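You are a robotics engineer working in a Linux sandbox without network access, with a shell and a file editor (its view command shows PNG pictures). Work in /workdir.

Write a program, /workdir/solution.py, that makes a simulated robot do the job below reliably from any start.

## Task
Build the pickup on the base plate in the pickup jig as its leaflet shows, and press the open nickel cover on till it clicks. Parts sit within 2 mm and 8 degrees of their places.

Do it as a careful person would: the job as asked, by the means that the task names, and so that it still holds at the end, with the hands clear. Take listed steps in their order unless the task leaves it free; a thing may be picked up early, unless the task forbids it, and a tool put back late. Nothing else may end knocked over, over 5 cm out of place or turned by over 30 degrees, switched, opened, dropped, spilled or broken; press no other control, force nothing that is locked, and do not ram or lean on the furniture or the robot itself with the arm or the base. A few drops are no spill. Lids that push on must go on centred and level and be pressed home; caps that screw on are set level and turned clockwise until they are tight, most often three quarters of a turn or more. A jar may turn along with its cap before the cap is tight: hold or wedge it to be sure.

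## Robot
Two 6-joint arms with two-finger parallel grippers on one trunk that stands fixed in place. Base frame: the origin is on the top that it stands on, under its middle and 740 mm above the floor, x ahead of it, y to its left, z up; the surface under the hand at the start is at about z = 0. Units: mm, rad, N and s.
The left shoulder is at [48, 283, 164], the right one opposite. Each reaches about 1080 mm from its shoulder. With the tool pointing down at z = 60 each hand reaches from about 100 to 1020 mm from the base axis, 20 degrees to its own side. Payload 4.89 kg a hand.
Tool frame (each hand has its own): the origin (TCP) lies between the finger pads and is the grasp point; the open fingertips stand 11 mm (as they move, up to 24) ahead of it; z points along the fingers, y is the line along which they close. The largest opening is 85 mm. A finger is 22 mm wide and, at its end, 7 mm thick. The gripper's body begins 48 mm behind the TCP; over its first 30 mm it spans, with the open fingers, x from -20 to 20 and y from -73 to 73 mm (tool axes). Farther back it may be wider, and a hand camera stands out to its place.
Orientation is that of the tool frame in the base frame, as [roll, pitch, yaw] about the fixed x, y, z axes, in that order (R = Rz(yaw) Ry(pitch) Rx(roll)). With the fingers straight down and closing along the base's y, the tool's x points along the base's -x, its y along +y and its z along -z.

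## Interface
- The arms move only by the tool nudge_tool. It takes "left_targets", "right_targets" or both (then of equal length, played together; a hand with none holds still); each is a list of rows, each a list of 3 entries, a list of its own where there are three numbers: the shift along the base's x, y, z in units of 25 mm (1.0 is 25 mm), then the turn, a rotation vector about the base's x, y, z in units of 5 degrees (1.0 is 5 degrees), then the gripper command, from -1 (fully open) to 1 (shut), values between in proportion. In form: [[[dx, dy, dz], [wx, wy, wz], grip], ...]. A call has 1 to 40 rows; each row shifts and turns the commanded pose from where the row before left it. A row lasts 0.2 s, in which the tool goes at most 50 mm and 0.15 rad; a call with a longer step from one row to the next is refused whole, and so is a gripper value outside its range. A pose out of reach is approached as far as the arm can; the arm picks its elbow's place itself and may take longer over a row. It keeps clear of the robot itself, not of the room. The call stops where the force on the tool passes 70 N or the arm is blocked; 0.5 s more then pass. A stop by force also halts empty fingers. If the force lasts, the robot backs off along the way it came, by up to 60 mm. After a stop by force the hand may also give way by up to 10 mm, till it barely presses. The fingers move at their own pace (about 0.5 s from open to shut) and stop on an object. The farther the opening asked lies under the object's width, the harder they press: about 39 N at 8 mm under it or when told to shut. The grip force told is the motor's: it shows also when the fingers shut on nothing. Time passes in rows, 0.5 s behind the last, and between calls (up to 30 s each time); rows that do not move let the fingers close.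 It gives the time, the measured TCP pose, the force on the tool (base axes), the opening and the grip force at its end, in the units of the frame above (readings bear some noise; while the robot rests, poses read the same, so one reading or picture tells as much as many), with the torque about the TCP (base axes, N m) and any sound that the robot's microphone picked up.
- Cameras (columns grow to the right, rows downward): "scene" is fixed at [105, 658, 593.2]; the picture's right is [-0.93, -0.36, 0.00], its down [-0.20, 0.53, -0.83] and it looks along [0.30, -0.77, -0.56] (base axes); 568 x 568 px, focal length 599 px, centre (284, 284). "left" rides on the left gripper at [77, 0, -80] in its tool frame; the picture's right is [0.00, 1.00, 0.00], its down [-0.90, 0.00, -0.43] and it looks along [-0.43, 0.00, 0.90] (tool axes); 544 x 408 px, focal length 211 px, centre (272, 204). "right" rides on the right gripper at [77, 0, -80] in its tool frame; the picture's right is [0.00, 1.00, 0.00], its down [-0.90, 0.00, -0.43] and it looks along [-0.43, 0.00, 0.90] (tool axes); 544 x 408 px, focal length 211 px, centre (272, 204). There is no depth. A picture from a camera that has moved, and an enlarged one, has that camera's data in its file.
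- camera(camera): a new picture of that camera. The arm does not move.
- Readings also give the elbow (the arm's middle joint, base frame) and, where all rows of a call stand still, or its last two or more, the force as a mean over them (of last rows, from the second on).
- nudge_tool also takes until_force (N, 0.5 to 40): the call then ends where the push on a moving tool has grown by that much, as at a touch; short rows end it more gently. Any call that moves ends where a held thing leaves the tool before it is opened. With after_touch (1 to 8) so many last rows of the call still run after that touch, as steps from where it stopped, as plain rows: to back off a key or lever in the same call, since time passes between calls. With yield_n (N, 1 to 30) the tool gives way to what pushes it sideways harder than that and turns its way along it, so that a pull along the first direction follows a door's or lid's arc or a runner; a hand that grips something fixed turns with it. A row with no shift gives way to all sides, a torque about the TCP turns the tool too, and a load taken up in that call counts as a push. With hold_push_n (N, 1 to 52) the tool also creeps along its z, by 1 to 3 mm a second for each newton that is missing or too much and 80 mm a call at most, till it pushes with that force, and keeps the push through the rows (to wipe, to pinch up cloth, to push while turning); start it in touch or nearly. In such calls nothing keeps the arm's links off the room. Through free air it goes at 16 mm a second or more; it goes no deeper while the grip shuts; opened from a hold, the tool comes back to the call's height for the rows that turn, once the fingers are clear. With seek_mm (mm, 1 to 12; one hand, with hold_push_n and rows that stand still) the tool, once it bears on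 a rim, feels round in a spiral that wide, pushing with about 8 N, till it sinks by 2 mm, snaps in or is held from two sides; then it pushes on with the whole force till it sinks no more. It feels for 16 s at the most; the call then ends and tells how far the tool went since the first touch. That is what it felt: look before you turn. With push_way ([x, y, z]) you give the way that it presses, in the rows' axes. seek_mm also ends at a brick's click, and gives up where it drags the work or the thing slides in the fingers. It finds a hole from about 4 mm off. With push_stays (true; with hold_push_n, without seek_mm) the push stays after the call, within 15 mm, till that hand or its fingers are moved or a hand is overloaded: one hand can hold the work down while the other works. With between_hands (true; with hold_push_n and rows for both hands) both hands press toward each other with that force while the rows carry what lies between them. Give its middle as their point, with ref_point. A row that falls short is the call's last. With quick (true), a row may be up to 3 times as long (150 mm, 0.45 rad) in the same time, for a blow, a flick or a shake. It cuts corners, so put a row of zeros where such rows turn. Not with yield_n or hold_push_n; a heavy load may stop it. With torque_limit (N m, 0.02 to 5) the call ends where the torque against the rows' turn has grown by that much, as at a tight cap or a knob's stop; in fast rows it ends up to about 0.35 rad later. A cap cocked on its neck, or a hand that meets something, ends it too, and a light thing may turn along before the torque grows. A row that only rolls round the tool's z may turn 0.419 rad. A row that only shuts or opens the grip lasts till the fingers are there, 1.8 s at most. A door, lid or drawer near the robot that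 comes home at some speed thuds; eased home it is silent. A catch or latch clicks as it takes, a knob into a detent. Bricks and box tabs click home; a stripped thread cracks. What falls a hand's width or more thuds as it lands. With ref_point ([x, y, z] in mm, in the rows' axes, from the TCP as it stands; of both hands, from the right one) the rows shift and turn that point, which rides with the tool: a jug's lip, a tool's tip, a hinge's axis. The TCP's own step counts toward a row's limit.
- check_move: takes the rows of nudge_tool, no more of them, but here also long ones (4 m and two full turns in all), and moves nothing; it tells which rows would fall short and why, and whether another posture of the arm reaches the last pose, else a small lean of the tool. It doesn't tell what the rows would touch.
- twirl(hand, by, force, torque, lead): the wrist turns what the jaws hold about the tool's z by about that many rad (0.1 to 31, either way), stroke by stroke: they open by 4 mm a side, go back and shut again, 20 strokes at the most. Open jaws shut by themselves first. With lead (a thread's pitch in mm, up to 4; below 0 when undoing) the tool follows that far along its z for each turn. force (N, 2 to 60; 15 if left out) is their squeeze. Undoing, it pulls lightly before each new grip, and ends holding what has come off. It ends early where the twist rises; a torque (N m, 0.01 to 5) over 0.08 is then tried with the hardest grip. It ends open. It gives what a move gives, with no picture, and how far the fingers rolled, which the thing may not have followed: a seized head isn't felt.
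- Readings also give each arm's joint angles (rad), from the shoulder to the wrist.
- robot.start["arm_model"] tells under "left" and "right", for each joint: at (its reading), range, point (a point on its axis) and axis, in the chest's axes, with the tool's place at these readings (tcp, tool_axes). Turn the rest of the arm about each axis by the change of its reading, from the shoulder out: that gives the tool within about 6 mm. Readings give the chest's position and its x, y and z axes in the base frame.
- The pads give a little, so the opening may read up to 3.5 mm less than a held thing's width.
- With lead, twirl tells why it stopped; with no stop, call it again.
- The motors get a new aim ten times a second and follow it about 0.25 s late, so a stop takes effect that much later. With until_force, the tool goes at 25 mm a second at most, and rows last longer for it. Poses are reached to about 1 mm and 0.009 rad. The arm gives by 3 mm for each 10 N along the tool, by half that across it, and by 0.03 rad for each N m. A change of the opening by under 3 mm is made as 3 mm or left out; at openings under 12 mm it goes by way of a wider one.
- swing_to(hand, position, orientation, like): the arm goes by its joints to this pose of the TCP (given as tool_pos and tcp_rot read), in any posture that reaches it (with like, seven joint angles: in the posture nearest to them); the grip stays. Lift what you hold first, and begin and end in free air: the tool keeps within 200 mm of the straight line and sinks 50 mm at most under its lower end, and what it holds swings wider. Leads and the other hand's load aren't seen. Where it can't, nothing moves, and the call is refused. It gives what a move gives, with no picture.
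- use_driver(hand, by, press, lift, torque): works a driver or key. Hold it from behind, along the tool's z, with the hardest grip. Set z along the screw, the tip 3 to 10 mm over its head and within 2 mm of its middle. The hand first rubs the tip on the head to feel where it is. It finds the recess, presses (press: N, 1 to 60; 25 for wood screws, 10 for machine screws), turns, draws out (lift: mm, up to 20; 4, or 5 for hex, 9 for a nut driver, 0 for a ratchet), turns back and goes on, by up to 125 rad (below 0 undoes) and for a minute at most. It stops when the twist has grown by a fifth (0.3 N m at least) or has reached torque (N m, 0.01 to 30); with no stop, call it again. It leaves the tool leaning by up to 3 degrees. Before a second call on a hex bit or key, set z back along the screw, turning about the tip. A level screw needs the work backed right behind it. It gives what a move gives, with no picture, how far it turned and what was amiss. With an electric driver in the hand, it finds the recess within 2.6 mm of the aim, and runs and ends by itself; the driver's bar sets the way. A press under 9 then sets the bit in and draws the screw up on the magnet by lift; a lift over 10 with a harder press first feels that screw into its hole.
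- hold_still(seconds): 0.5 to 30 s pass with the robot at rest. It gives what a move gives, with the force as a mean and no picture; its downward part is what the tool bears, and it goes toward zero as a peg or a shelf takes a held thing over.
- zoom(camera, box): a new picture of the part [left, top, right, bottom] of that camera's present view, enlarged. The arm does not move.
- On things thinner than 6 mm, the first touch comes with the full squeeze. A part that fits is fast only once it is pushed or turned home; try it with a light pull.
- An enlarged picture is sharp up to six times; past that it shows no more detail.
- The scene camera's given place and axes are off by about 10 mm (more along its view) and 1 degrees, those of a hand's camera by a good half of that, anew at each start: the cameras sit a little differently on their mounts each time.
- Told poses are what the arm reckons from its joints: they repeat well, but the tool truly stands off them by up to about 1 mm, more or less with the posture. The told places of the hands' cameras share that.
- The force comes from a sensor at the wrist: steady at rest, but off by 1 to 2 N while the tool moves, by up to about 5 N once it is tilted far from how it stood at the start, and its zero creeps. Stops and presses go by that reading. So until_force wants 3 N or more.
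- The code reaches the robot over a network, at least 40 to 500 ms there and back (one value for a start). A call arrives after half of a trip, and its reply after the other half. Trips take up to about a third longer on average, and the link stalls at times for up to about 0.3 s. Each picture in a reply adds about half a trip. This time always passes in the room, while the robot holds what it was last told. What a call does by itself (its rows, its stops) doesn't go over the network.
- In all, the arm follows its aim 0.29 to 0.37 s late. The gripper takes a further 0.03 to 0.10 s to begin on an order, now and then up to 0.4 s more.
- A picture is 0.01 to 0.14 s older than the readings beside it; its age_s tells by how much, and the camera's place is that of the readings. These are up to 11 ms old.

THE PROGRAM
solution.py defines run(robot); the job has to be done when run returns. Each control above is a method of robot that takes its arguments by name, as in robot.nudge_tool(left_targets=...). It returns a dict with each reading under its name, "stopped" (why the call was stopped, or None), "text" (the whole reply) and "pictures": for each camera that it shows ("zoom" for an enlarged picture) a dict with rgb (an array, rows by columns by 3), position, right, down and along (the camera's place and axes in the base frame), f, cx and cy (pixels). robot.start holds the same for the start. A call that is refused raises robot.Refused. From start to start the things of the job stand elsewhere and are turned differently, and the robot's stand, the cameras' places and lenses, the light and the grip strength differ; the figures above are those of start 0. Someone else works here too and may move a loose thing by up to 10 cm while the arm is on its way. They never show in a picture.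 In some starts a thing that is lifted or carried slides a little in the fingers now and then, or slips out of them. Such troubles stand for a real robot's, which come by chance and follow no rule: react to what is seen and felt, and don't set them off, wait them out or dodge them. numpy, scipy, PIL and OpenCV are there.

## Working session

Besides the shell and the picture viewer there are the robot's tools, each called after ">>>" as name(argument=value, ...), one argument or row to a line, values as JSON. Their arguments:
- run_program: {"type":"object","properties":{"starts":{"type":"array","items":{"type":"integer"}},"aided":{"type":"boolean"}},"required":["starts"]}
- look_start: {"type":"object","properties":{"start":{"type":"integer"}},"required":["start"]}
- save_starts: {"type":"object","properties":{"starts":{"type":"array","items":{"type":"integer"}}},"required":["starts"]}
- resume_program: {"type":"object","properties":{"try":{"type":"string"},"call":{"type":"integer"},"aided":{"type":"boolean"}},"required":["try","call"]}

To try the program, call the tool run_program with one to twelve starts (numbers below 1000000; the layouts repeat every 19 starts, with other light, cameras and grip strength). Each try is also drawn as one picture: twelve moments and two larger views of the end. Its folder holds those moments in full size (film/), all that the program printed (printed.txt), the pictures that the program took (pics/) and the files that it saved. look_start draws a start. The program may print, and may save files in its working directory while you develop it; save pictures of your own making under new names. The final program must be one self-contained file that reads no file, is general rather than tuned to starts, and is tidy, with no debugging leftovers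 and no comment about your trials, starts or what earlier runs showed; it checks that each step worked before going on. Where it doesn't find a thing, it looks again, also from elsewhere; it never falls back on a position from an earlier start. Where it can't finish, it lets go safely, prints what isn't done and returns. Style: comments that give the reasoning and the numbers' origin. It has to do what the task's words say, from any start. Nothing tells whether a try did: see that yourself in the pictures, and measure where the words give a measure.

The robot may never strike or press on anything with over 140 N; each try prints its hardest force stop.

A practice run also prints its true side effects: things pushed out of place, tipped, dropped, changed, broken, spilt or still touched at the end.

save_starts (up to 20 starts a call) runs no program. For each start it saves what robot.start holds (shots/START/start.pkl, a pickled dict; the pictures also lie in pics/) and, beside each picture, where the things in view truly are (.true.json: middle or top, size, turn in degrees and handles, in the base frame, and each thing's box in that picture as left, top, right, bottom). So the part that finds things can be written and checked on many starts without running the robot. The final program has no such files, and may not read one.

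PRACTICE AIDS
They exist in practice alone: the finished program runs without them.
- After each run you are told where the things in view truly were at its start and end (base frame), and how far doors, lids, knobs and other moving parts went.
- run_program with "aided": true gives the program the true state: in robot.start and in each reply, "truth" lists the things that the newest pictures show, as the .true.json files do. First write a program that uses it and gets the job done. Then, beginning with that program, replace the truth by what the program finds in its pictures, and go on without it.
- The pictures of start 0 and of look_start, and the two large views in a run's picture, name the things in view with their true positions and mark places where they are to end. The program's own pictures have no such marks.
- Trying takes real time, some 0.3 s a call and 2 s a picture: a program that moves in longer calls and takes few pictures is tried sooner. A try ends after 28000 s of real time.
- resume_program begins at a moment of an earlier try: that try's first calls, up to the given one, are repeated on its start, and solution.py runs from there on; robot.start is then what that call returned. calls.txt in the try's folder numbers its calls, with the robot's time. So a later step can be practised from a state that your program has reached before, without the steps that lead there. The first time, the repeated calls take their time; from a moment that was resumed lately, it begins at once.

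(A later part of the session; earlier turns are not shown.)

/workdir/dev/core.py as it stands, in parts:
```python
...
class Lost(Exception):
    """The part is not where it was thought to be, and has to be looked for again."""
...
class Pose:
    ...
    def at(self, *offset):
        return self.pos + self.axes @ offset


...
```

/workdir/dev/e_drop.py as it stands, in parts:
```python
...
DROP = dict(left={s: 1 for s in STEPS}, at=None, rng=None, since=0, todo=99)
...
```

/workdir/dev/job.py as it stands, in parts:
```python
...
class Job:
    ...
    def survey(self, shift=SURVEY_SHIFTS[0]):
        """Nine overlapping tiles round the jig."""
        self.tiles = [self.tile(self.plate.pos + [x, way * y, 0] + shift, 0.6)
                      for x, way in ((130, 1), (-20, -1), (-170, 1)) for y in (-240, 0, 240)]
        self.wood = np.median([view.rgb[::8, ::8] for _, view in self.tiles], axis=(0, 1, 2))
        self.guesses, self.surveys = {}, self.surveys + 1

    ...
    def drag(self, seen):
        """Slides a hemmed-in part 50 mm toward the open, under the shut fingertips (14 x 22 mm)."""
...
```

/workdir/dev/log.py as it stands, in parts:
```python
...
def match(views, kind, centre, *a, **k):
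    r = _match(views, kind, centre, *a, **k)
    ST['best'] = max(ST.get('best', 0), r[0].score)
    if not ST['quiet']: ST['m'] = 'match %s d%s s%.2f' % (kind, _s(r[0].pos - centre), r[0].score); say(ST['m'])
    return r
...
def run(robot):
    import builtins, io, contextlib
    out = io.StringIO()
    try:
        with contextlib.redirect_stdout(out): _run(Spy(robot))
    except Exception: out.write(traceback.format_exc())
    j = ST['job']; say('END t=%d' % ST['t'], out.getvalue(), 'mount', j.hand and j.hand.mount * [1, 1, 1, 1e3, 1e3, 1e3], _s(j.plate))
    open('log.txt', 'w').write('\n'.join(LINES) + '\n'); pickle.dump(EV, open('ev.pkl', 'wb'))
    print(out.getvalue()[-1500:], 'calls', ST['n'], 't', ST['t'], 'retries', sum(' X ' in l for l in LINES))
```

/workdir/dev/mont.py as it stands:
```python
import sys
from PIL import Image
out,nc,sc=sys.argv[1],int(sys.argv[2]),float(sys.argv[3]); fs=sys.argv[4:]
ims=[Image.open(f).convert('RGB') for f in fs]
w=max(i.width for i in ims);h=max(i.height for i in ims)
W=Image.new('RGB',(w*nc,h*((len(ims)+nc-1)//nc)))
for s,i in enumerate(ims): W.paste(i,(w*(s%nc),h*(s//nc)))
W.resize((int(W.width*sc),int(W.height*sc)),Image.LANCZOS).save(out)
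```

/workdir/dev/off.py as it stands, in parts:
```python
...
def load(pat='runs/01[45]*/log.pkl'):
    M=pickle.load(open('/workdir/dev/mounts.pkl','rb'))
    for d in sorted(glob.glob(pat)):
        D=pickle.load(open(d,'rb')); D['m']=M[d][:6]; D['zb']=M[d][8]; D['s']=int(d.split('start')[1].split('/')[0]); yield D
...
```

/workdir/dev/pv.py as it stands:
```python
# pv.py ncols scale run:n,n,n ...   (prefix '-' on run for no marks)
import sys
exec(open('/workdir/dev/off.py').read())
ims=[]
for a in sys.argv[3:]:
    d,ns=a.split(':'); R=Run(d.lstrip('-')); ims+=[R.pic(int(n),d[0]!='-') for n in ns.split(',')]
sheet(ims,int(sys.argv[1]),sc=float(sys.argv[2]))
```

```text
truly, at the end (base frame, mm): bar magnet middle [335.0, -101.0, 28.0], turned -90.0 degrees; maple spacer middle [323.0, -100.0, 28.0], turned -90.0 degrees; maple spacer middle [348.0, -100.0, 28.0], turned 90.0 degrees; cream slug coil middle [191.0, -1.0, 6.0], turned -165.0 degrees; black screw coil middle [166.0, -150.0, 9.0], turned -171.0 degrees; pole slug middle [423.0, -10.0, 7.0], turned -131.0 degrees; pole slug middle [494.0, -139.0, 7.0], turned 163.0 degrees; open nickel cover middle [434.0, -197.0, 9.0], turned 46.0 degrees; pickup leaflet middle [623.0, 19.0, 133.0], turned -91.0 degrees; pickup base plate middle [341.0, -113.0, 24.0], turned -90.0 degrees; brass tuner washer middle [400.0, 240.0, 15.0], turned -90.0 degrees; ukulele tuner middle [319.0, 218.0, 21.0], turned -90.0 degrees; brass tuner washer middle [400.0, 280.0, 15.0], turned -90.0 degrees; tuner nut middle [250.0, 218.0, 3.0], turned -90.0 degrees; ukulele tuner middle [319.0, 268.0, 21.0], turned -90.0 degrees
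~~~~~~~~^^^^^^^^^^^^^^^^^^^^^^^^^^^^^^^^^^^^^^^^^^^^^^^
  File "solution.py", line 764, in tile
    return point, self.overlook(point, np.r_[(self.plate.pos + share * (point - self.plate.pos))[:2], 360], 345)
                  ~~~~~~~~~~~~~^^^^^^^^^^^^^^^^^^^^^^^^^^^^^^^^^^^^^^^^^^^^^^^^^^^^^^^^^^^^^^^^^^^^^^^^^^^^^^^^^
  File "solution.py", line 758, in overlook
    self.hand.overlook(point, np.minimum(eye, [self.plate.pos[0] + 130, np.inf, np.inf]))
    ~~~~~~~~~~~~~~~~~~^^^^^^^^^^^^^^^^^^^^^^^^^^^^^^^^^^^^^^^^^^^^^^^^^^^^^^^^^^^^^^^^^^^
  File "solution.py", line 205, in overlook
    self.move(eye - axes @ CAMERA_AT, axes)
    ~~~~~~~~~^^^^^^^^^^^^^^^^^^^^^^^^^^^^^^
  File "solution.py", line 1475, in move
    return _m2(s, pos, axes, *a, **k)
  File "solution.py", line 1402, in _move
    p = s.pos; r = _mv(s, pos, *a, **k)
                   ~~~^^^^^^^^^^^^^^^^^
  File "solution.py", line 181, in move
    self.play(self.rows_to(self.aim, self.aim_axes, pos, axes, step), **options)
    ~~~~~~~~~^^^^^^^^^^^^^^^^^^^^^^^^^^^^^^^^^^^^^^^^^^^^^^^^^^^^^^^^^^^^^^^^^^^
  File "solution.py", line 173, in play
    self.read(self.robot.nudge_tool(**{self.side + "_targets": rows[k:k + 40]}, **options))
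              ~~~~~~~~~~~~~~~~~~~~~^^^^^^^^^^^^^^^^^^^^^^^^^^^^^^^^^^^^^^^^^^^^^^^^^^^^^^^
  File "solution.py", line 1369, in f
    if ST["n"] > ST.get("cap", 1500): raise RuntimeError("dev cap")
                                      ^^^^^^^^^^^^^^^^^^^^^^^^^^^^^
RuntimeError: dev cap
 calls 684 t 1196.0 retries 8

start 310: the program ran to its end; ended at 1836 s after 1051 calls; force stops 0; side effects: none; picture: runs/077_start310/film.png
truly, at the start (base frame, mm): bar magnet middle [325.0, 153.0, 16.0], turned -90.0 degrees; maple spacer middle [284.0, 150.0, 16.0], turned -91.0 degrees; maple spacer middle [362.0, 150.0, 16.0], turned -90.0 degrees; cream slug coil middle [227.0, 54.0, 6.0], turned -55.0 degrees; black screw coil middle [450.0, -4.0, 6.0], turned 78.0 degrees; pole slug middle [375.0, -87.0, 7.0], turned 162.0 degrees; open nickel cover middle [416.0, -229.0, 9.0], turned 80.0 degrees; pickup leaflet middle [629.0, 0.0, 133.0], turned -90.0 degrees; brass tuner washer middle [400.0, 340.0, 15.0], turned -90.0 degrees; brass tuner washer middle [400.0, 380.0, 15.0], turned -90.0 degrees; brass tuner washer middle [400.0, 420.0, 15.0], turned -90.0 degrees; ukulele tuner middle [319.0, 318.0, 21.0], turned -90.0 degrees; white bone nut middle [465.0, 475.0, 5.0], turned -90.0 degrees; brass tuner washer middle [400.0, 460.0, 15.0], turned -90.0 degrees; ukulele tuner middle [319.0, 368.0, 21.0], turned -90.0 degrees; ukulele tuner middle [319.0, 418.0, 21.0], turned -90.0 degrees
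truly, at the end (base frame, mm): bar magnet middle [335.0, -1.0, 28.0], turned 91.0 degrees; maple spacer middle [347.0, -2.0, 28.0], turned -90.0 degrees; maple spacer middle [322.0, -1.0, 28.0], turned 90.0 degrees; cream slug coil middle [325.0, -2.0, 35.0], turned -90.0 degrees; black screw coil middle [343.0, -1.0, 35.0], turned 90.0 degrees; pole slug middle [149.0, -19.0, 7.0], turned 48.0 degrees; open nickel cover middle [382.0, -48.0, 18.0], turned 47.0 degrees; pickup base plate middle [340.0, -14.0, 24.0], turned -90.0 degrees; ukulele tuner middle [319.0, 318.0, 21.0], turned -90.0 degrees; tuner nut middle [250.0, 318.0, 3.0], turned -90.0 degrees; ukulele tuner middle [319.0, 368.0, 21.0], turned -90.0 degrees; tuner nut middle [250.0, 368.0, 3.0], turned -90.0 degrees; ukulele tuner middle [319.0, 418.0, 21.0], turned -90.0 degrees; tuner nut middle [250.0, 418.0, 3.0], turned -90.0 degrees; pickup leaflet middle [629.0, 0.0, 133.0], turned -90.0 degrees; ukulele tuner middle [319.0, 468.0, 21.0], turned -90.0 degrees
~~~~^^
  File "solution.py", line 1311, in build
    self.assemble()
    ~~~~~~~~~~~~~^^
  File "solution.py", line 1283, in assemble
    self.attempt(step, self.askew(step, view) or self.find(step.kind))
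                                                 ~~~~~~~~~^^^^^^^^^^^
  File "solution.py", line 891, in find
    for tiles, reach, guesses in self.searches():
                                 ~~~~~~~~~~~~~^^
  File "solution.py", line 882, in searches
    self.survey(shift)
    ~~~~~~~~~~~^^^^^^^
  File "solution.py", line 1386, in g
    try: r = f(s, *a, **k)
             ~^^^^^^^^^^^^
  File "solution.py", line 768, in survey
    self.tiles = [self.tile(self.plate.pos + [x, way * y, 0] + shift, 0.6)
                  ~~~~~~~~~^^^^^^^^^^^^^^^^^^^^^^^^^^^^^^^^^^^^^^^^^^^^^^^
  File "solution.py", line 764, in tile
    return point, self.overlook(point, np.r_[(self.plate.pos + share * (point - self.plate.pos))[:2], 360], 345)
                  ~~~~~~~~~~~~~^^^^^^^^^^^^^^^^^^^^^^^^^^^^^^^^^^^^^^^^^^^^^^^^^^^^^^^^^^^^^^^^^^^^^^^^^^^^^^^^^
  File "solution.py", line 759, in overlook
    return self.hand.look(point, span)
           ~~~~~~~~~~~~~~^^^^^^^^^^^^^
  File "solution.py", line 218, in look
    reply = self.robot.zoom(camera=self.side, box=[*(middle - half), *(middle + half)])
  File "solution.py", line 1369, in f
    if ST["n"] > ST.get("cap", 1500): raise RuntimeError("dev cap")
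                                      ^^^^^^^^^^^^^^^^^^^^^^^^^^^^^
RuntimeError: dev cap
 calls 1051 t 1835.8 retries 15

start 311: the program ran to its end; ended at 1045 s after 729 calls; force stops 0; side effects: none; picture: runs/077_start311/film.png
truly, at the start (base frame, mm): bar magnet middle [273.0, 99.0, 16.0], turned -81.0 degrees; maple spacer middle [228.0, 100.0, 16.0], turned -90.0 degrees; maple spacer middle [312.0, 100.0, 16.0], turned -90.0 degrees; cream slug coil middle [127.0, -129.0, 6.0], turned 11.0 degrees; black screw coil middle [398.0, -36.0, 6.0], turned -109.0 degrees; pole slug middle [377.0, -126.0, 7.0], turned 173.0 degrees; pole slug middle [419.0, 25.0, 7.0], turned 6.0 degrees; open nickel cover middle [160.0, 27.0, 9.0], turned 12.0 degrees; pickup leaflet middle [579.0, -50.0, 133.0], turned -90.0 degrees; resonator leaflet middle [579.0, -650.0, 133.0], turned -90.0 degrees; brass thumb screw middle [270.0, -497.0, 62.0], turned -90.0 degrees; cracked bridge middle [305.0, -400.0, 8.0], turned -90.0 degrees; cover plate middle [270.0, -570.0, 66.0], turned -90.0 degrees; new bridge middle [270.0, -570.0, 58.0], turned -90.0 degrees; pickup base plate middle [291.0, -63.0, 24.0], turned -90.0 degrees; brass thumb screw middle [270.0, -643.0, 62.0], turned -90.0 degrees
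truly, at the end (base frame, mm): bar magnet middle [286.0, -52.0, 28.0], turned 90.0 degrees; maple spacer middle [272.0, -51.0, 28.0], turned 91.0 degrees; maple spacer middle [298.0, -51.0, 28.0], turned 90.0 degrees; cream slug coil middle [276.0, -51.0, 35.0], turned 90.0 degrees; black screw coil middle [295.0, -51.0, 35.0], turned -90.0 degrees; pole slug middle [276.0, -76.0, 38.0], turned -171.0 degrees; pole slug middle [286.0, -93.0, 21.0], turned 149.0 degrees; pole slug middle [277.0, -65.0, 38.0], turned -142.0 degrees; open nickel cover middle [285.0, -51.0, 35.0], turned 90.0 degrees; pickup base plate middle [291.0, -64.0, 24.0], turned -90.0 degrees; pickup leaflet middle [579.0, -50.0, 133.0], turned -90.0 degrees; ukulele tuner middle [269.0, 268.0, 21.0], turned -90.0 degrees; tuner nut middle [200.0, 268.0, 3.0], turned -90.0 degrees; brass tuner washer middle [350.0, 290.0, 15.0], turned -90.0 degrees; cracked bridge middle [305.0, -400.0, 8.0], turned -90.0 degrees; ukulele tuner middle [269.0, 318.0, 21.0], turned -90.0 degrees
 calls 729 t 1044.5 retries 12
```

```bash
cd /workdir
sed -i 's/print(out.getvalue()\[-1500:\]/print(out.getvalue()[-(60 if "dev cap" in out.getvalue() else 700):]/' dev/log.py
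cat > dev/cf.py <<'E'
# cf.py run x y [radius] [from]: candidates/confirms near a place
import sys,re
x,y=float(sys.argv[2]),float(sys.argv[3]); r=float(sys.argv[4]) if len(sys.argv)>4 else 25; n0=int(sys.argv[5]) if len(sys.argv)>5 else 0
k=0
for l in open('/workdir/runs/%s/log.txt'%sys.argv[1]):
    m=re.match(r'\s*(\d+)\s+confirm \[([a-z ]+) P\((\S+) (\S+) (\S+) y(\S+) t\S+ s(\S+)\) .*\] -> (None|\[.*\]) m(\S+) P\((.*)\)',l)
    if m and int(m[1])>=n0 and abs(float(m[3])-x)<r and abs(float(m[4])-y)<r and k<int(sys.argv[6] if len(sys.argv)>6 else 8):
        k+=1; print(m[1],m[2],'z'+m[5],'s'+m[7],'->','None' if m[8]=='None' else 'OK','m'+m[9],m[10])
E
for a in "301 191 -241 25 490" "307 145 60 25 490" "309 166 -150 25 300"; do set -- $a; echo $1; grep FORCED runs/077_start$1/log.txt | tail -1; python dev/cf.py 077_start$1 $2 $3 $4 $5 6; done
```

```text
301
 520   !! FORCED DROP [-6.23 -0.38 38.48] R(y-0.3 t0.2)
799 tipped coil z18.02 s0.74 -> OK m0.78 187.99 -239.78 18.68 y-7.8 t0.6 s0.88
826 overturned coil z11.32 s0.93 -> OK m0.97 194.96 -241.69 11.48 y-7.3 t0.6 s1.00
853 tipped coil z18.02 s0.78 -> OK m0.77 198.62 -242.06 17.89 y-6.8 t0.7 s0.87
307
 519   !! FORCED DROP [41.48 19.12 69.34] R(y1.7 t0.3)
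605 tipped coil z17.56 s0.72 -> None m0.80 144.62 60.13 16.18 y-85.7 t1.7 s0.90
609 tipped coil z17.56 s0.72 -> None m0.79 144.15 60.23 14.48 y-85.4 t4.5 s0.81
695 tipped coil z17.56 s0.69 -> None m0.78 144.48 60.14 16.61 y-85.8 t0.3 s0.90
757 tipped coil z17.56 s0.70 -> None m0.80 141.36 59.51 21.87 y-86.7 t27.4 s0.56
807 tipped coil z17.56 s0.76 -> None m0.78 144.00 60.32 14.62 y-85.5 t4.8 s0.81
839 overturned coil z10.86 s0.66 -> None m0.50 143.72 63.40 10.17 y-85.7 t13.9 s0.42
309
 325   !! FORCED DROP [-37.67 11.76 69.03] R(y6.9 t0.2)
426 tipped coil z17.77 s0.71 -> None m0.76 164.64 -150.32 14.37 y-81.3 t3.6 s0.80
434 tipped coil z17.77 s0.71 -> None m0.75 164.32 -150.22 12.89 y-81.3 t3.0 s0.78
504 tipped coil z17.77 s0.71 -> None m0.78 165.00 -150.11 13.92 y-81.2 t3.3 s0.90
540 overturned coil z11.07 s0.63 -> None m0.53 165.65 -149.32 19.55 y-80.4 t21.9 s0.37
578 overturned coil z11.07 s0.73 -> None m0.54 166.69 -149.73 12.97 y-80.9 t16.7 s0.42
586 tipped coil z17.77 s0.69 -> None m0.77 166.58 -149.93 19.51 y-81.2 t1.4 s0.91
```

```bash
cd /workdir; python dev/pv.py 4 0.55 077_start307:603,605 077_start309:424,426; cat > dev/at.sh <<'E'
# at.sh run from to: attempts etc. in short
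awk -v a=$2 -v b=$3 '$1>=a && $1<=b' /workdir/runs/$1/log.txt | grep "> attempt\|X grasp\|X put\|X set_down\|FORCED\|> survey\|> drag\|grasp  -> False\|> park\|found no room" | sed -E 's/P\(([0-9]+)[.0-9]* (-?[0-9]+)[.0-9]* ([0-9]+)[.0-9]* y(-?[0-9]+)[.0-9]* t([0-9]+)[.0-9]* s[0-9.]+\)/\1,\2,\3 y\4 t\5/; s/ t=[0-9]+//; s/> attempt \[[a-z ]+\([^)]*\) \[/A /; s/ V[0-9]+ / /; s/\]\]//; s/grasp  -> False/blk/; s/Lost..the //; s/> survey.*/SURV/; s/> drag.*/DRAG/; s/!! FORCED DROP/DROP/; s/ R\(.*//' | tr -s ' ' | tr '\n' ';' | cut -c1-${W:-1200}; echo
E
sh dev/at.sh 077_start301 515 880; W=1800 sh dev/at.sh 077_start304 380 1050
```

```text
 520 DROP [-6.23 -0.38 38.48]; 521 X put Lost('forced'); 625 SURV; 651 A tipped coil 301,-1,28 y-1 t0 False; 651 SURV; 698 A tipped coil 227,-90,18 y77 t0 True; 725 A overturned coil 226,-88,11 y83 t0 True; 752 A tipped coil 223,-99,14 y79 t2 False; 752 SURV; 799 A tipped coil 188,-239,18 y-7 t0 True; 826 A overturned coil 194,-241,11 y-7 t0 True; 853 A tipped coil 198,-242,18 y-6 t0 True;

 415 SURV; 445 A tipped spacer 327,171,14 y89 t1 False; 445 SURV; 475 blk; 487 blk; 499 blk; 511 blk; 511 DRAG; 522 X take fingers found no room round the tipped spacer'); 522 X turn_over fingers found no room round the tipped spacer'); 534 A tipped spacer 281,171,13 y-90 t1 False; 534 SURV; 564 blk; 576 blk; 588 blk; 600 blk; 600 DRAG; 611 X take fingers found no room round the tipped spacer'); 611 X turn_over fingers found no room round the tipped spacer'); 623 A tipped spacer 244,169,13 y-89 t7 False; 623 SURV; 654 X set_down part slipped out of the fingers'); 665 A spacer 246,179,8 y-78 t9 False; 676 > park [12]; 694 A spacer 442,59,4 y61 t0 True; 708 DROP [77.58 31.56 68.22]; 709 X put Lost('forced'); 720 A spacer 405,25,4 y27 t0 True; 753 A black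 coil 206,-16,11 y-11 t0 True; 770 DROP [38.95 0.14 57.92]; 771 X put Lost('forced'); 782 A tipped coil 396,5,18 y1 t0 True; 782 SURV; 881 SURV; 951 SURV; 977 A tipped coil 184,100,16 y-76 t20 False; 977 SURV;1008 X set_down part slipped out of the fingers');1019 A tipped coil 186,105,18 y-86 t0 True;1019 SURV;
```

View /workdir/pics/a.png

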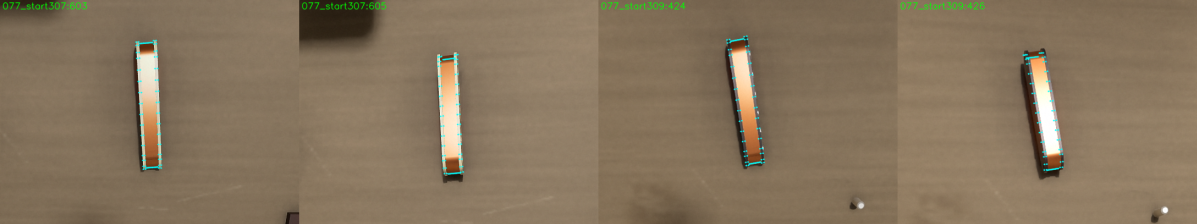

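```bash
cd /workdir; W=700 sh dev/at.sh 077_start300 140 520; W=800 sh dev/at.sh 077_start303 210 600; grep -n "X grasp" runs/077_start300/log.txt | head -1 | cut -d: -f1 | { read n; sed -n "$((n-7)),$((n))p" runs/077_start300/log.txt | cut -c1-130; }; echo 310; grep FORCED runs/077_start310/log.txt | tail -1;  python dev/cf.py 077_start310 382 -48 25 850 5
```

```text
 145 A spacer 361,148,18 y-0 t0 True; 164 DROP [-12.47 -0.05 41.35]; 165 X put Lost('forced'); 176 A spacer 332,-0,34 y-0 t3 False; 186 X grasp fingers did not close on the spacer'); 198 A spacer 330,0,33 y0 t3 False; 208 X grasp fingers did not close on the spacer'); 244 A spacer 330,-0,34 y-0 t3 False; 254 X grasp fingers did not close on the spacer'); 266 A spacer 330,-0,33 y-0 t2 False; 276 X grasp fingers did not close on the spacer'); 288 A spacer 331,-0,34 y0 t3 False; 298 X grasp fingers did not close on the spacer'); 334 A spacer 331,-0,33 y-0 t3 False; 344 X grasp fingers did not close on the spacer'); 356 A spacer 331,-0,33 y-0 t2 False; 366 X grasp fingers did not close on the sp

 216 A spacer 279,52,18 y0 t0 True; 235 DROP [38.02 -0.05 42.45]; 236 X put Lost('forced'); 247 A spacer 363,-101,13 y-0 t7 False; 258 X grasp fingers did not close on the spacer'); 270 A spacer 363,-102,14 y-0 t6 False; 276 blk; 288 X grasp fingers did not close on the spacer'); 300 A spacer 363,-101,13 y-0 t5 False; 306 blk; 306 DRAG; 317 X take fingers found no room round the spacer'); 329 A spacer 363,-101,13 y-0 t4 False; 340 X grasp fingers did not close on the spacer'); 352 A spacer 363,-101,13 y-0 t3 False; 358 blk; 370 X grasp fingers did not close on the spacer'); 382 A spacer 363,-101,13 y-0 t2 False; 388 blk; 388 DRAG; 399 X take fingers found no room round the spacer'); 415 A tipped spacer 366,-101,11 y-0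 t1 False; 415 SURV; 439 X grasp tipped spacer is no longer there'); 454 

 177   > grasp [G(90,-12,-7) P(332.53 -0.02 34.27 y-0.7 t3.6 s0.91)] t=288
 180    open_to [17.00] -> None at [331.70 -2.00 94.80] F [-0.20 0.50 0.60] w 17.6 q 0.0 
 181    match spacer d[-0.60 0.00 0.00] s0.88 fit P(331.88 -0.14 34.27 y-1.0 t3.6 s0.78)
 182    lower [[331.85 -1.92 69.00]] -> 0.10 at [332.00 -2.10 69.10] F [-0.50 0.60 0.70] w 17.6 q 0.0 
 183    match spacer d[-0.60 0.30 0.00] s0.89 fit P(331.36 0.22 34.27 y-1.0 t3.6 s0.77)
 185    lower [[331.33 -1.56 53.60]] -> -0.00 at [331.80 -1.40 53.60] F [-0.60 0.30 0.40] w 17.6 q 0.5 
 186    open_to [3.50] -> None at [331.90 -1.40 53.60] F [0.10 0.50 0.40] w 12.5 q 24.1 
 186    X grasp Lost('the fingers did not close on the spacer')
310
 814   !! FORCED DROP [42.51 -59.26 69.38] R(y-2.5 t0.1)
858 tipped cover z41.52 s0.74 -> None m0.54 383.01 -44.10 44.70 y-43.8 t12.0 s0.33
948 cover z17.32 s0.63 -> None m0.65 387.87 -53.46 21.82 y-43.1 t11.3 s0.39
1018 cover z17.32 s0.63 -> None m0.73 387.44 -54.13 25.48 y-43.0 t14.1 s0.35
1034 tipped cover z41.52 s0.68 -> None m0.60 392.63 -57.44 39.19 y-43.8 t27.3 s0.50
```

```bash
cd /workdir; awk '$1>=247 && $1<=317' runs/077_start303/log.txt | grep "> grasp\|lower\|open_to\|move" | sed -E 's/P\(.*//; s/ F \[[^]]*\]//; s/stopped in.*//; s/-> None//' | tr -s ' ' | cut -c1-100 | grep -v "at \[[0-9. -]* 9[45]\.[0-9]*\]"; python dev/pv.py 4 0.6 077_start303:256,308 077_start310:1016,1018
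```

```text
 248 > grasp [G(0,0,12) 
 253 lower [[376.91 -101.55 42.73]] -> 0.77 at [377.80 -100.80 43.50] w 63.2 q 0.0 
 256 lower [[379.48 -101.42 27.33]] -> 0.67 at [379.60 -101.70 28.00] w 63.7 q 0.2 
 257 open_to [49.50] at [379.80 -102.30 30.60] w 50.4 q 3.5 
 259 open_to [58.40] at [379.60 -102.20 30.90] w 57.9 q 0.1 
 271 > grasp [G(90,12,7) 
 276 lower [[364.21 -98.39 49.31]] -> 2.79 at [364.70 -99.50 52.10] w 17.3 q 0.5 STOP
 277 > grasp [G(0,0,12) 
 283 lower [[376.68 -101.46 43.57]] -> -0.47 at [376.40 -101.40 43.10] w 63.2 q 0.0 
 286 lower [[379.52 -101.70 28.17]] -> 0.13 at [380.10 -102.20 28.30] w 63.2 q 0.2 
 287 open_to [49.50] at [380.20 -102.30 30.80] w 50.4 q 0.2 
 289 open_to [58.40] at [380.10 -102.10 30.80] w 57.9 q 0.1 
 301 > grasp [G(-90,12,7) 
 306 lower [[362.61 -102.59 48.62]] -> 3.18 at [362.70 -104.00 51.80] w 17.3 q 0.0 STOP
 314 move [0.20 0.09 -43.12] went [0.10 0.00 -42.70] 
 314 lower [[359.20 -113.21 52.08]] -> 0.42 at [359.10 -113.30 52.50] w 0.0 q 23.3 
 315 move [0.10 0.09 -18.42] went [0.30 -0.20 -3.00] 
 315 lower [[359.20 -113.21 34.08]] -> 15.42 at [359.40 -113.50 49.50] w 0.0 q 22.7 STOP
 316 move [-0.16 0.23 -2.44] went [0.10 0.00 -0.40] 
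 317 move [-0.20 50.18 -0.44] went [-0.30 48.60 0.10] Traceback (most recent call last):
  File "/workdir/dev/pv.py", line 6, in <module>
    d,ns=a.split(':'); R=Run(d.lstrip('-')); ims+=[R.pic(int(n),d[0]!='-') for n in ns.split(',')]
                                                   ~~~~~^^^^^^^^^^^^^^^^^^
  File "<string>", line 33, in pic
  File "<string>", line 30, in view
ValueError: 256 is not in list
```

View /workdir/pics/a.png

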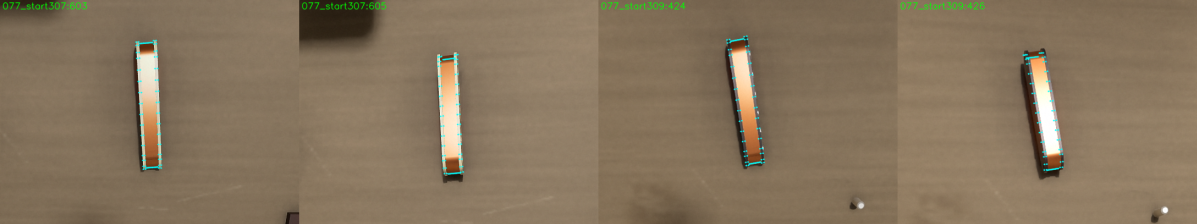

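```bash
cd /workdir; ls runs/077_start303/pics | grep -E "^(24[3-7]|25[0-6]|30[6-9]).*png" | tr '\n' ' '; R=runs/077_start303/pics; python dev/mont.py pics/a.png 4 0.55 $(ls $R/{245,254,308}_zoom.png 2>/dev/null) runs/077_start310/pics/1016_zoom.png
```

```text
246_zoom.png 250_zoom.png 255_zoom.png 307_zoom.png Traceback (most recent call last):
  File "/workdir/dev/mont.py", line 4, in <module>
    ims=[Image.open(f).convert('RGB') for f in fs]
         ~~~~~~~~~~^^^
    fp = builtins.open(filename, "rb")
FileNotFoundError: [Errno 2] No such file or directory: 'runs/077_start310/pics/1016_zoom.png'
```

View /workdir/pics/a.png

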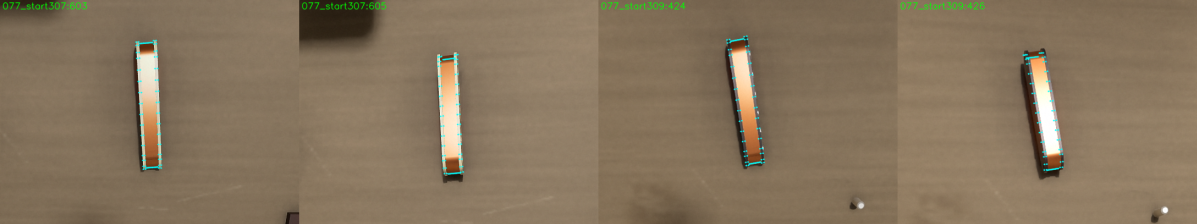

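```bash
cd /workdir; python - <<'E'
import pickle
for r,a,b in (('077_start303',244,310),('077_start310',1014,1018)):
    print([e[1] for e in pickle.load(open('runs/%s/ev.pkl'%r,'rb')) if e[0]=='view' and a<=e[1]<=b])
E
python dev/pv.py 4 0.55 077_start303:245,254 077_start310:1016,1018 2>&1 | tail -1
```

```text
[245, 247, 252, 254, 264, 266, 268, 270, 275, 282, 284, 294, 296, 298, 300, 305, 309]
[1014, 1016, 1018]
```

```bash
cd /workdir; ls; ls dev; wc -l dev/core.py dev/vis.py dev/job.py dev/final_candidate_3.py; diff dev/old/job_c3.py dev/job.py | head -200
```

```text
dev
pics
runs
shots
solution.py
start0
tools_ls.py
at.sh
cal0.py
cal1.py
cal2.py
cf.py
collect.py
core.py
core1.py
e_215.py
e_cov.py
e_drop.py
e_press.py
e_side.py
e_sp.py
e_t6.py
e_t7.py
e_t8.py
e_truth.py
e_truth2.py
e_truth3.py
e_truth4.py
e_truth5.py
final_candidate_1.py
final_candidate_2.py
final_candidate_3.py
job.py
job1.py
lg.sh
lib0.py
log.py
m0.npy
m2_0.npy
m2_1.npy
mech.py
mk.sh
mont.py
mounts.pkl
nl.py
nol.py
off.py
old
plot.py
pv.py
reconf.py
refing.py
rehold.py
res.py
res2.py
sm.py
sp.py
st.py
st10.py
st2.py
st3.py
st4.py
st5.py
st6.py
st7.py
st8.py
st9.py
t_ov.py
t_ov2.py
tr.py
vis.py
vis0.py
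vis1.py
   219 dev/core.py
   269 dev/vis.py
   851 dev/job.py
  1294 dev/final_candidate_3.py
  2633 total
60,61c60,61
< # A fallen part may lie with an end, or a wide one with a side, on the jig's 12 mm board: up to 0.25 rad.
< SLANTS = ((0, 0, 0), (0.12, 0, 0), (-0.12, 0, 0), (0.24, 0, 0), (-0.24, 0, 0))
---
> # A fallen part may lean with an end on the jig's walls (up to 0.5 rad), or a wide one with a side on its board.
> SLANTS = tuple((0.12 * k, 0, 0) for k in range(-4, 5))
93a94
>     along: how far from its middle, toward an end, a long part is taken by its sides.
96c97
<     def __init__(self, kind, twist, pitch, offset, depth, doubt=0.0, usual=False):
---
>     def __init__(self, kind, twist, pitch, offset, depth, doubt=0.0, usual=False, along=0.0):
98c99
<         self.depth, self.doubt, self.usual = depth, doubt, usual
---
>         self.depth, self.doubt, self.usual, self.along = depth, doubt, usual, along
104d104
<         yaw = yaw_of(part.axes) + self.twist
106,108c106,107
<         corner = part.pos + tool_axes(yaw)[:, 0] * (edge - self.offset)
<         corner[2] += top_over_frame(self.kind, part) - self.depth
<         axes = tool_axes(yaw, self.pitch)
---
>         corner = self.frame(part).at(edge, 0, self.depth - top_over_frame(self.kind, part))
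>         axes = tool_axes(yaw_of(part.axes) + self.twist, self.pitch)
111,112c110,116
<     def footprint(self, part):
<         """The cells under the open fingers, with 2 mm to spare, in a map of 0.8 mm cells and 64 mm round the part."""
---
>     def frame(self, part):
>         """The middle between the fingers, at the height of the part's top, with the axes of the upright tool."""
>         axes = tool_axes(yaw_of(part.axes) + self.twist)
>         return Pose(part.at(0, self.along, 0) - self.offset * axes[:, 0], axes)
> 
>     def feet(self, part):
>         """Points all over the ground under the open fingers, with 2 mm to spare."""
114,116c118,119
<         feet = np.vstack([np.c_[u.ravel() - self.offset, s * v.ravel()] for s in (-1, 1)])
<         feet = feet @ tool_axes(yaw_of(part.axes) + self.twist)[:2, :2].T
<         return tuple(np.round(feet / 0.8 + 80).astype(int).T)
---
>         frame = self.frame(part)
>         return frame.pos[:2] + np.vstack([np.c_[u.ravel(), s * v.ravel()] for s in (-1, 1)]) @ frame.axes[:2, :2].T
120,121c123,125
<         along, across, _ = np.abs((pins - part.pos) @ tool_axes(yaw_of(part.axes) + self.twist) + [self.offset, 0, 0]).T
<         return np.any((along < 12.2) & (across > self.width / 2 - 1.2) & (across < self.opening / 2 + 8.2))
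---
>         frame = self.frame(part)
>         u, v, _ = np.abs((pins - frame.pos) @ frame.axes).T
>         return np.any((u < 12.2) & (v > self.width / 2 - 1.2) & (v < self.opening / 2 + 8.2))
136a141
>         self.trodden = []  # the ground under the fingers in each grasp that has failed since the last good one
466a472,474
>             elif "slug" not in kind:  # off the middle, for a part that lies partly on or beside something
>                 grips += [Grip(kind, twist, 0, 0, depth, doubt, along=share * SIZES[kind].half_length)
>                           for share in (-0.9, -0.6, -0.3, 0.3, 0.6, 0.9)]
475,476c483,484
<                                    + abs(yaw_of(axes)) / 3000 + overhang / 50 + 2 * slant + 0.3 * tried
<                                    + 2 * grip.meets(part, pins))
---
>                                    + abs(grip.along) / 200 + abs(yaw_of(axes)) / 3000 + overhang / 50 + 2 * slant
>                                    + 0.3 * tried + 2 * grip.meets(part, pins))
480,485c488,503
<         """Takes the part with the cheapest grip, counting the edges that show where the fingers would go as a cost."""
<         part, costs = seen.pose, self.grips(seen, offset)
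<         _, flat, _ = flatten(seen.view, part.pos - UP * 0.3 * SIZES[seen.kind].height, 64, 0.8)
<         clutter, blocked = np.linalg.norm(directions(flat, 0.3), axis=2), 0
<         while costs and blocked < 12:
<             grip = min(costs, key=lambda grip: costs[grip] + clutter[grip.footprint(part)].mean())
---
>         """Takes the part with the cheapest grip. Edges and failed grasps where the fingers would go add to its cost."""
>         kind, part, costs = seen.kind, seen.pose, self.grips(seen, offset)
>         grid, flat, _ = flatten(seen.view, part.pos - UP * 0.3 * SIZES[kind].height, 64, 0.8)
>         clutter = np.linalg.norm(directions(flat, 0.3), axis=2)
> 
>         def cells(points):
>             return tuple(np.clip(np.round((points - grid[0, 0, :2]) / 0.8), 0, len(grid) - 1).astype(int).T)
> 
>         self.trodden = [feet for feet in self.trodden if flat_distance(feet.mean(0), part.pos) < 40]
>         for feet in self.trodden:  # one failure may be chance, so it weighs less than the detour of an unusual grip
>             clutter[cells(feet)] += 0.35
>         # A slug would roll, the cover has no top to press on, and over the plate other parts would be dragged along.
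>         slides = (not ("slug" in kind or "cover" in kind)
>                   and np.any(np.abs((part.pos - self.plate.pos) @ self.plate.axes[:, :2]) > [24, 40]))
>         while costs and len(self.trodden) < (4 if slides else 12):
>             grip = min(costs, key=lambda grip: costs[grip] + clutter[cells(grip.feet(part))].mean())
487a506
>                 self.trodden.append(grip.feet(part))
488a508
>                     self.trodden = []
490,493c510,538
<                 clutter[grip.footprint(part)] += 0.6
<                 blocked += 1
<         self.missed.append((seen.kind, part.pos, yaw_of(self.hand.axes)))
<         raise Lost("the fingers found no room round the %s" % seen.kind)
---
>                 clutter[cells(grip.feet(part))] += 0.6
>         if slides:
>             self.drag(seen)
>         self.trodden = []
>         self.missed.append((kind, part.pos, yaw_of(self.hand.axes)))
>         raise Lost("the fingers found no room round the %s" % kind)
> 
>     def drag(self, seen):
>         """Slides a hemmed-in part 50 mm toward the open, under the shut fingertips (14 x 22 mm)."""
>         hand, part, size = self.hand, seen.pose, np.array(SIZES[seen.kind][:2])
>         grid, flat, _ = flatten(self.overlook(part.pos, [*part.pos[:2], 300], 280), part.pos, 100, 1.0)
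> 
>         def area(centre, half):
>             return (np.abs((grid - centre) @ about_z(yaw_of(part.axes))[:, :2]) < half).all(-1)
> 
>         edges = np.linalg.norm(directions(flat, 0.3), axis=2) * ~area(part.pos, size + 2)
>         ways = sorted((about_z(a)[:, 0] for a in range(0, 360, 15)),
>                       key=lambda way: sum(edges[area(part.pos + s * way, size - 1)].sum() for s in range(5, 66, 5)))
>         way = ways[2 * len(self.misses(seen)) % len(ways)]  # another one each time, should the part not come free
>         spot = min((part.at(u, v, 0) for u in (-4, 0, 4) for v in (-12, 0, 12)),
>                    key=lambda spot: edges[area(spot, [9, 13])].sum() + flat_distance(spot, part.pos))
>         touch, ahead = spot + UP * fingertip(0), hand.heading(spot)
>         axes = tool_axes(ahead + wrap(yaw_of(part.axes) + 90 - ahead, 180))
>         if self.can_reach(touch, axes) and self.travel(touch, axes):
>             hand.open_to(0)
>             self.lower(touch + UP * 14)
>             self.lower(touch - UP * 4, step=1.2)
>             hand.move(hand.aim - UP * 2)  # with the arm's give, about 6 N
>             hand.move(hand.aim + 50 * way, step=4, until_force=12)
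```

```bash
cd /workdir; cat dev/core.py
```

```text
"""Builds the pickup on the base plate in the pickup jig and clicks its cover on.

The leaflet's order is: bar magnet, a maple spacer on either side of it, black screw coil on the lead's side, cream
slug coil, six pole slugs, open nickel cover.

Pins, holes and cover leave less than 1 mm of play, while the cameras' given places are off by several millimetres.
So one arm does all the work, and first calibrates its hand camera on the base plate. Each part is then found by its
outline, measured again from close by, taken, measured in the fingers, lowered until it touches and checked in its
seat. A part that slips, slides or was moved is looked for anew, and set upright if it fell over.

Units are mm, N and degrees (rad in rotation vectors), in the robot's base frame. A part's frame lies in the middle of
its top face, with x across it, y along it and z up. The sizes of the parts were measured in close-up pictures.
"""
from collections import Counter, namedtuple
from itertools import product

import cv2
import numpy as np
from scipy import ndimage
from scipy.optimize import least_squares
from scipy.spatial.transform import Rotation

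UP = np.array([0.0, 0.0, 1.0])
# From the robot's description: the tool's axes with the fingers down, and the hand camera's place and axes (right,
# down, along, as columns) in the tool frame.
DOWN = np.diag([-1.0, 1.0, -1.0])
CAMERA_AT = np.array([77.0, 0.0, -80.0])
CAMERA_AXES = np.array([[0, -0.9023, -0.431], [1, 0, 0], [0, -0.431, 0.9023]])


class Stuck(Exception):
    """The job cannot go on."""


class Lost(Exception):
    """The part is not where it was thought to be, and has to be looked for again."""


# ---------------------------------------------------------------------------------------------------------------------
# Geometry

class Pose:
    """A place and axes (as columns), with the score of the picture match that gave them."""

    def __init__(self, pos, axes, score=0.0):
        self.pos, self.axes, self.score = np.array(pos, float), axes, float(score)

    def at(self, *offset):
        return self.pos + self.axes @ offset


def best(poses):
    return max(poses, key=lambda pose: pose.score)


def turn(vector):
    return Rotation.from_rotvec(vector).as_matrix()


def turn_vector(matrix):
    return Rotation.from_matrix(matrix).as_rotvec()


def about_z(degrees):
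    return turn(UP * np.radians(degrees))


def tool_axes(yaw, pitch=0.0, roll=0.0):
    """Fingers down, then leaned: a negative pitch turns about the closing line and lifts the camera's side."""
    return about_z(yaw) @ DOWN @ turn(np.radians([roll, -pitch, 0]))


def yaw_of(axes):
    """The turn about the vertical, read from the y axis, which a pitch leaves level."""
    return np.degrees(np.arctan2(-axes[0, 1], axes[1, 1]))


def wrap(degrees, period=360.0):
    return (degrees + period / 2) % period - period / 2


def flat_distance(a, b):
    return np.hypot(a[0] - b[0], a[1] - b[1])


def fingertip(opening):
    """How far the fingertips stand ahead of the TCP: on their 57 mm links they swing from 24 mm (shut) to 11 mm."""
    return 24.0 - 57 + np.sqrt(57 ** 2 - (opening / 2 - 5.5) ** 2)


# ---------------------------------------------------------------------------------------------------------------------
# Camera and arm

class View:
    """A picture with its camera. mount corrects the told camera pose: a shift and a turn, both in its own axes."""

    def __init__(self, picture, mount=np.zeros(6)):
        self.rgb = np.asarray(picture["rgb"])
        self.f = picture["f"]
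        self.centre = np.array([picture["cx"], picture["cy"]]) - 0.5  # array indices are the pixels' middles
        u, _, vt = np.linalg.svd(np.array([picture[k] for k in ("right", "down", "along")], float).T)
        self.told = np.array(picture["position"], float), u @ vt  # the nearest true rotation to the rounded axes
        # The root makes an edge in the shade count about as much as one in the light; the blur takes out the grain.
        self.image = cv2.GaussianBlur(np.sqrt(self.rgb.astype(np.float32) + 8), (0, 0), 0.7)
        self.set_mount(mount)

    def set_mount(self, mount):
        eye, axes = self.told
        self.eye, self.axes = eye + axes @ mount[:3], axes @ turn(mount[3:6])

    def project(self, points):
        q = (points - self.eye) @ self.axes
        return q[..., :2] / np.maximum(q[..., 2:], 1.0) * self.f + self.centre

    def shows(self, points):
        pixels = self.project(points)
        return ((pixels > 3) & (pixels < np.array(self.rgb.shape[1::-1]) - 4)).all(-1)


class Hand:
    """One arm with its gripper and camera, moved by absolute poses."""

    def __init__(self, robot, side):
        self.robot, self.side = robot, side
        self.base = np.array(robot.start["arm_model"][side]["point"][0][:2], float)  # the first joint's upright axis
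        self.lens = robot.start["pictures"][side]
        self.mount = np.zeros(6)
        self.grip, self.loaded = -1.0, False
        self.read(robot.start)
        self.aim, self.aim_axes = self.pos, self.axes  # the commanded pose, from which the rows count

    def read(self, reply):
        self.pos = np.array(reply[self.side + "_tool_pos"], float)
        self.axes = Rotation.from_euler("xyz", reply[self.side + "_tcp_rot"]).as_matrix()
        self.width = reply[self.side + "_gripper_width"]
        self.squeeze = reply[self.side + "_gripper_force"]
        self.stopped = reply.get("stopped") or ""
        self.heard = reply.get("heard") or ""

    def heading(self, pos):
        """The yaw at which the last joint is in the middle of its range. The wrist is offset by 133 mm (arm model)."""
        d = pos[:2] - self.base
        offset = np.arcsin(min(1.0, 133 / np.linalg.norm(d)))
        return np.degrees(np.arctan2(d[1], d[0]) + (offset if self.side == "left" else -offset))

    def keep_off(self, pos, distance):
        """pos, pushed out to that distance from the arm's base: nearer than 270 mm the elbow is at its stop."""
        d = pos[:2] - self.base
        return np.r_[self.base + d * max(1.0, distance / np.linalg.norm(d)), pos[2]]

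    def rows_to(self, start, start_axes, end, end_axes, step):
        """Rows of at most step mm, bent round the arm's base and turning the way that the last joint allows."""
        def unwound(pos, axes):
            return self.heading(pos) + wrap(yaw_of(axes) - self.heading(pos))

        spin = unwound(end, end_axes) - unwound(start, start_axes)
        lean = turn_vector(end_axes @ (about_z(spin) @ start_axes).T)
        radius = min(320.0, *(np.linalg.norm(p[:2] - self.base) for p in (start, end)))
        way = np.array([self.keep_off(p, radius) for p in np.linspace(start, end, 50)])
        along = np.r_[0, np.cumsum(np.linalg.norm(np.diff(way, axis=0), axis=1) + 1e-9)]
        angle = np.hypot(np.radians(spin), np.linalg.norm(lean))
        most = 0.135 * max(1.0, step / 35)  # a played row may turn 0.15 rad; those for check_move may be longer
        shares = np.linspace(0, 1, 1 + int(np.ceil(max(along[-1] / step, angle / most))))
        shifts = np.diff([np.interp(shares * along[-1], along, c) for c in way.T]).T
        turns = [turn(lean * s) @ about_z(spin * s) for s in shares]
        return [[(shift / 25).tolist(), (np.degrees(turn_vector(b @ a.T)) / 5).tolist(), self.grip]
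                for shift, a, b in zip(shifts, turns, turns[1:])]

    def play(self, rows, **options):
        """Plays the rows, 40 to a call, and one at rest behind them in which the arm or the fingers catch up."""
        rows = rows + [[[0, 0, 0], [0, 0, 0], self.grip]]
        for k in range(0, len(rows), 40):
            self.read(self.robot.nudge_tool(**{self.side + "_targets": rows[k:k + 40]}, **options))
            if self.stopped:
                break

    def move(self, pos, axes=None, step=35.0, **options):
        """Goes to the pose, and tells whether it got there."""
        pos = np.array(pos, float)
        axes = self.aim_axes if axes is None else axes
        self.play(self.rows_to(self.aim, self.aim_axes, pos, axes, step), **options)
        # The commanded pose is not told, and a stop resets it. The arm follows it in steps of about 1 mm and 0.009 rad,
        # so it lies within half a step of the measured pose; taking 0.8 of the gap keeps errors from adding up.
        self.aim = self.pos + 0.8 * np.clip(pos - self.pos, -0.55, 0.55)
        self.aim_axes = turn(0.8 * np.clip(turn_vector(axes @ self.axes.T), -0.005, 0.005)) @ self.axes
        # Emptied fingers stop squeezing, or meet each other: the thinnest part is 4 mm wide.
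        if self.loaded and (self.squeeze < 3 or self.width < 2 or "left the tool" in self.stopped):
            raise Lost("the part slipped out of the fingers")
        return not self.stopped and np.linalg.norm(pos - self.pos) < 3

    def reaches(self, *poses):
        starts = ((self.aim, self.aim_axes),) + poses
        rows = [row for a, b in zip(starts, poses) for row in self.rows_to(*a, *b, 80.0)]
        return "fall short" not in self.robot.check_move(**{self.side + "_targets": rows})["text"]

    def open_to(self, width):
        self.grip = float(np.clip(1 - width / 42.5, -1, 1))  # -1 is 85 mm, 1 is shut
        self.play([])

    def overlook(self, point, eye):
        """Brings the camera to eye with the fingers pointing at point, which then shows clear of them."""
        point = np.asarray(point, float)
        eye = self.keep_off(np.asarray(eye, float), 280.0)
        axes = turn(np.cross(-UP, (point - eye) / np.linalg.norm(point - eye))) @ DOWN
        self.move(eye - axes @ CAMERA_AT, axes)

    def picture(self):
        return View(self.robot.camera(camera=self.side)["pictures"][self.side], self.mount)

    def look(self, point, span):
        """An enlarged picture, span mm wide, round the point. More than six times would show no more."""
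        axes = self.axes @ CAMERA_AXES
        eye = self.pos + self.axes @ CAMERA_AT + axes @ self.mount[:3]
        q = (axes @ turn(self.mount[3:])).T @ (np.asarray(point) - eye)
        size = np.array(self.lens["rgb"].shape[1::-1], float)
        half = size * np.clip(span * self.lens["f"] / q[2] / size[0], 1 / 6, 1) / 2
        middle = np.clip(q[:2] / q[2] * self.lens["f"] + size / 2, half, size - half)
        reply = self.robot.zoom(camera=self.side, box=[*(middle - half), *(middle + half)])
        return View(reply["pictures"]["zoom"], self.mount)
```

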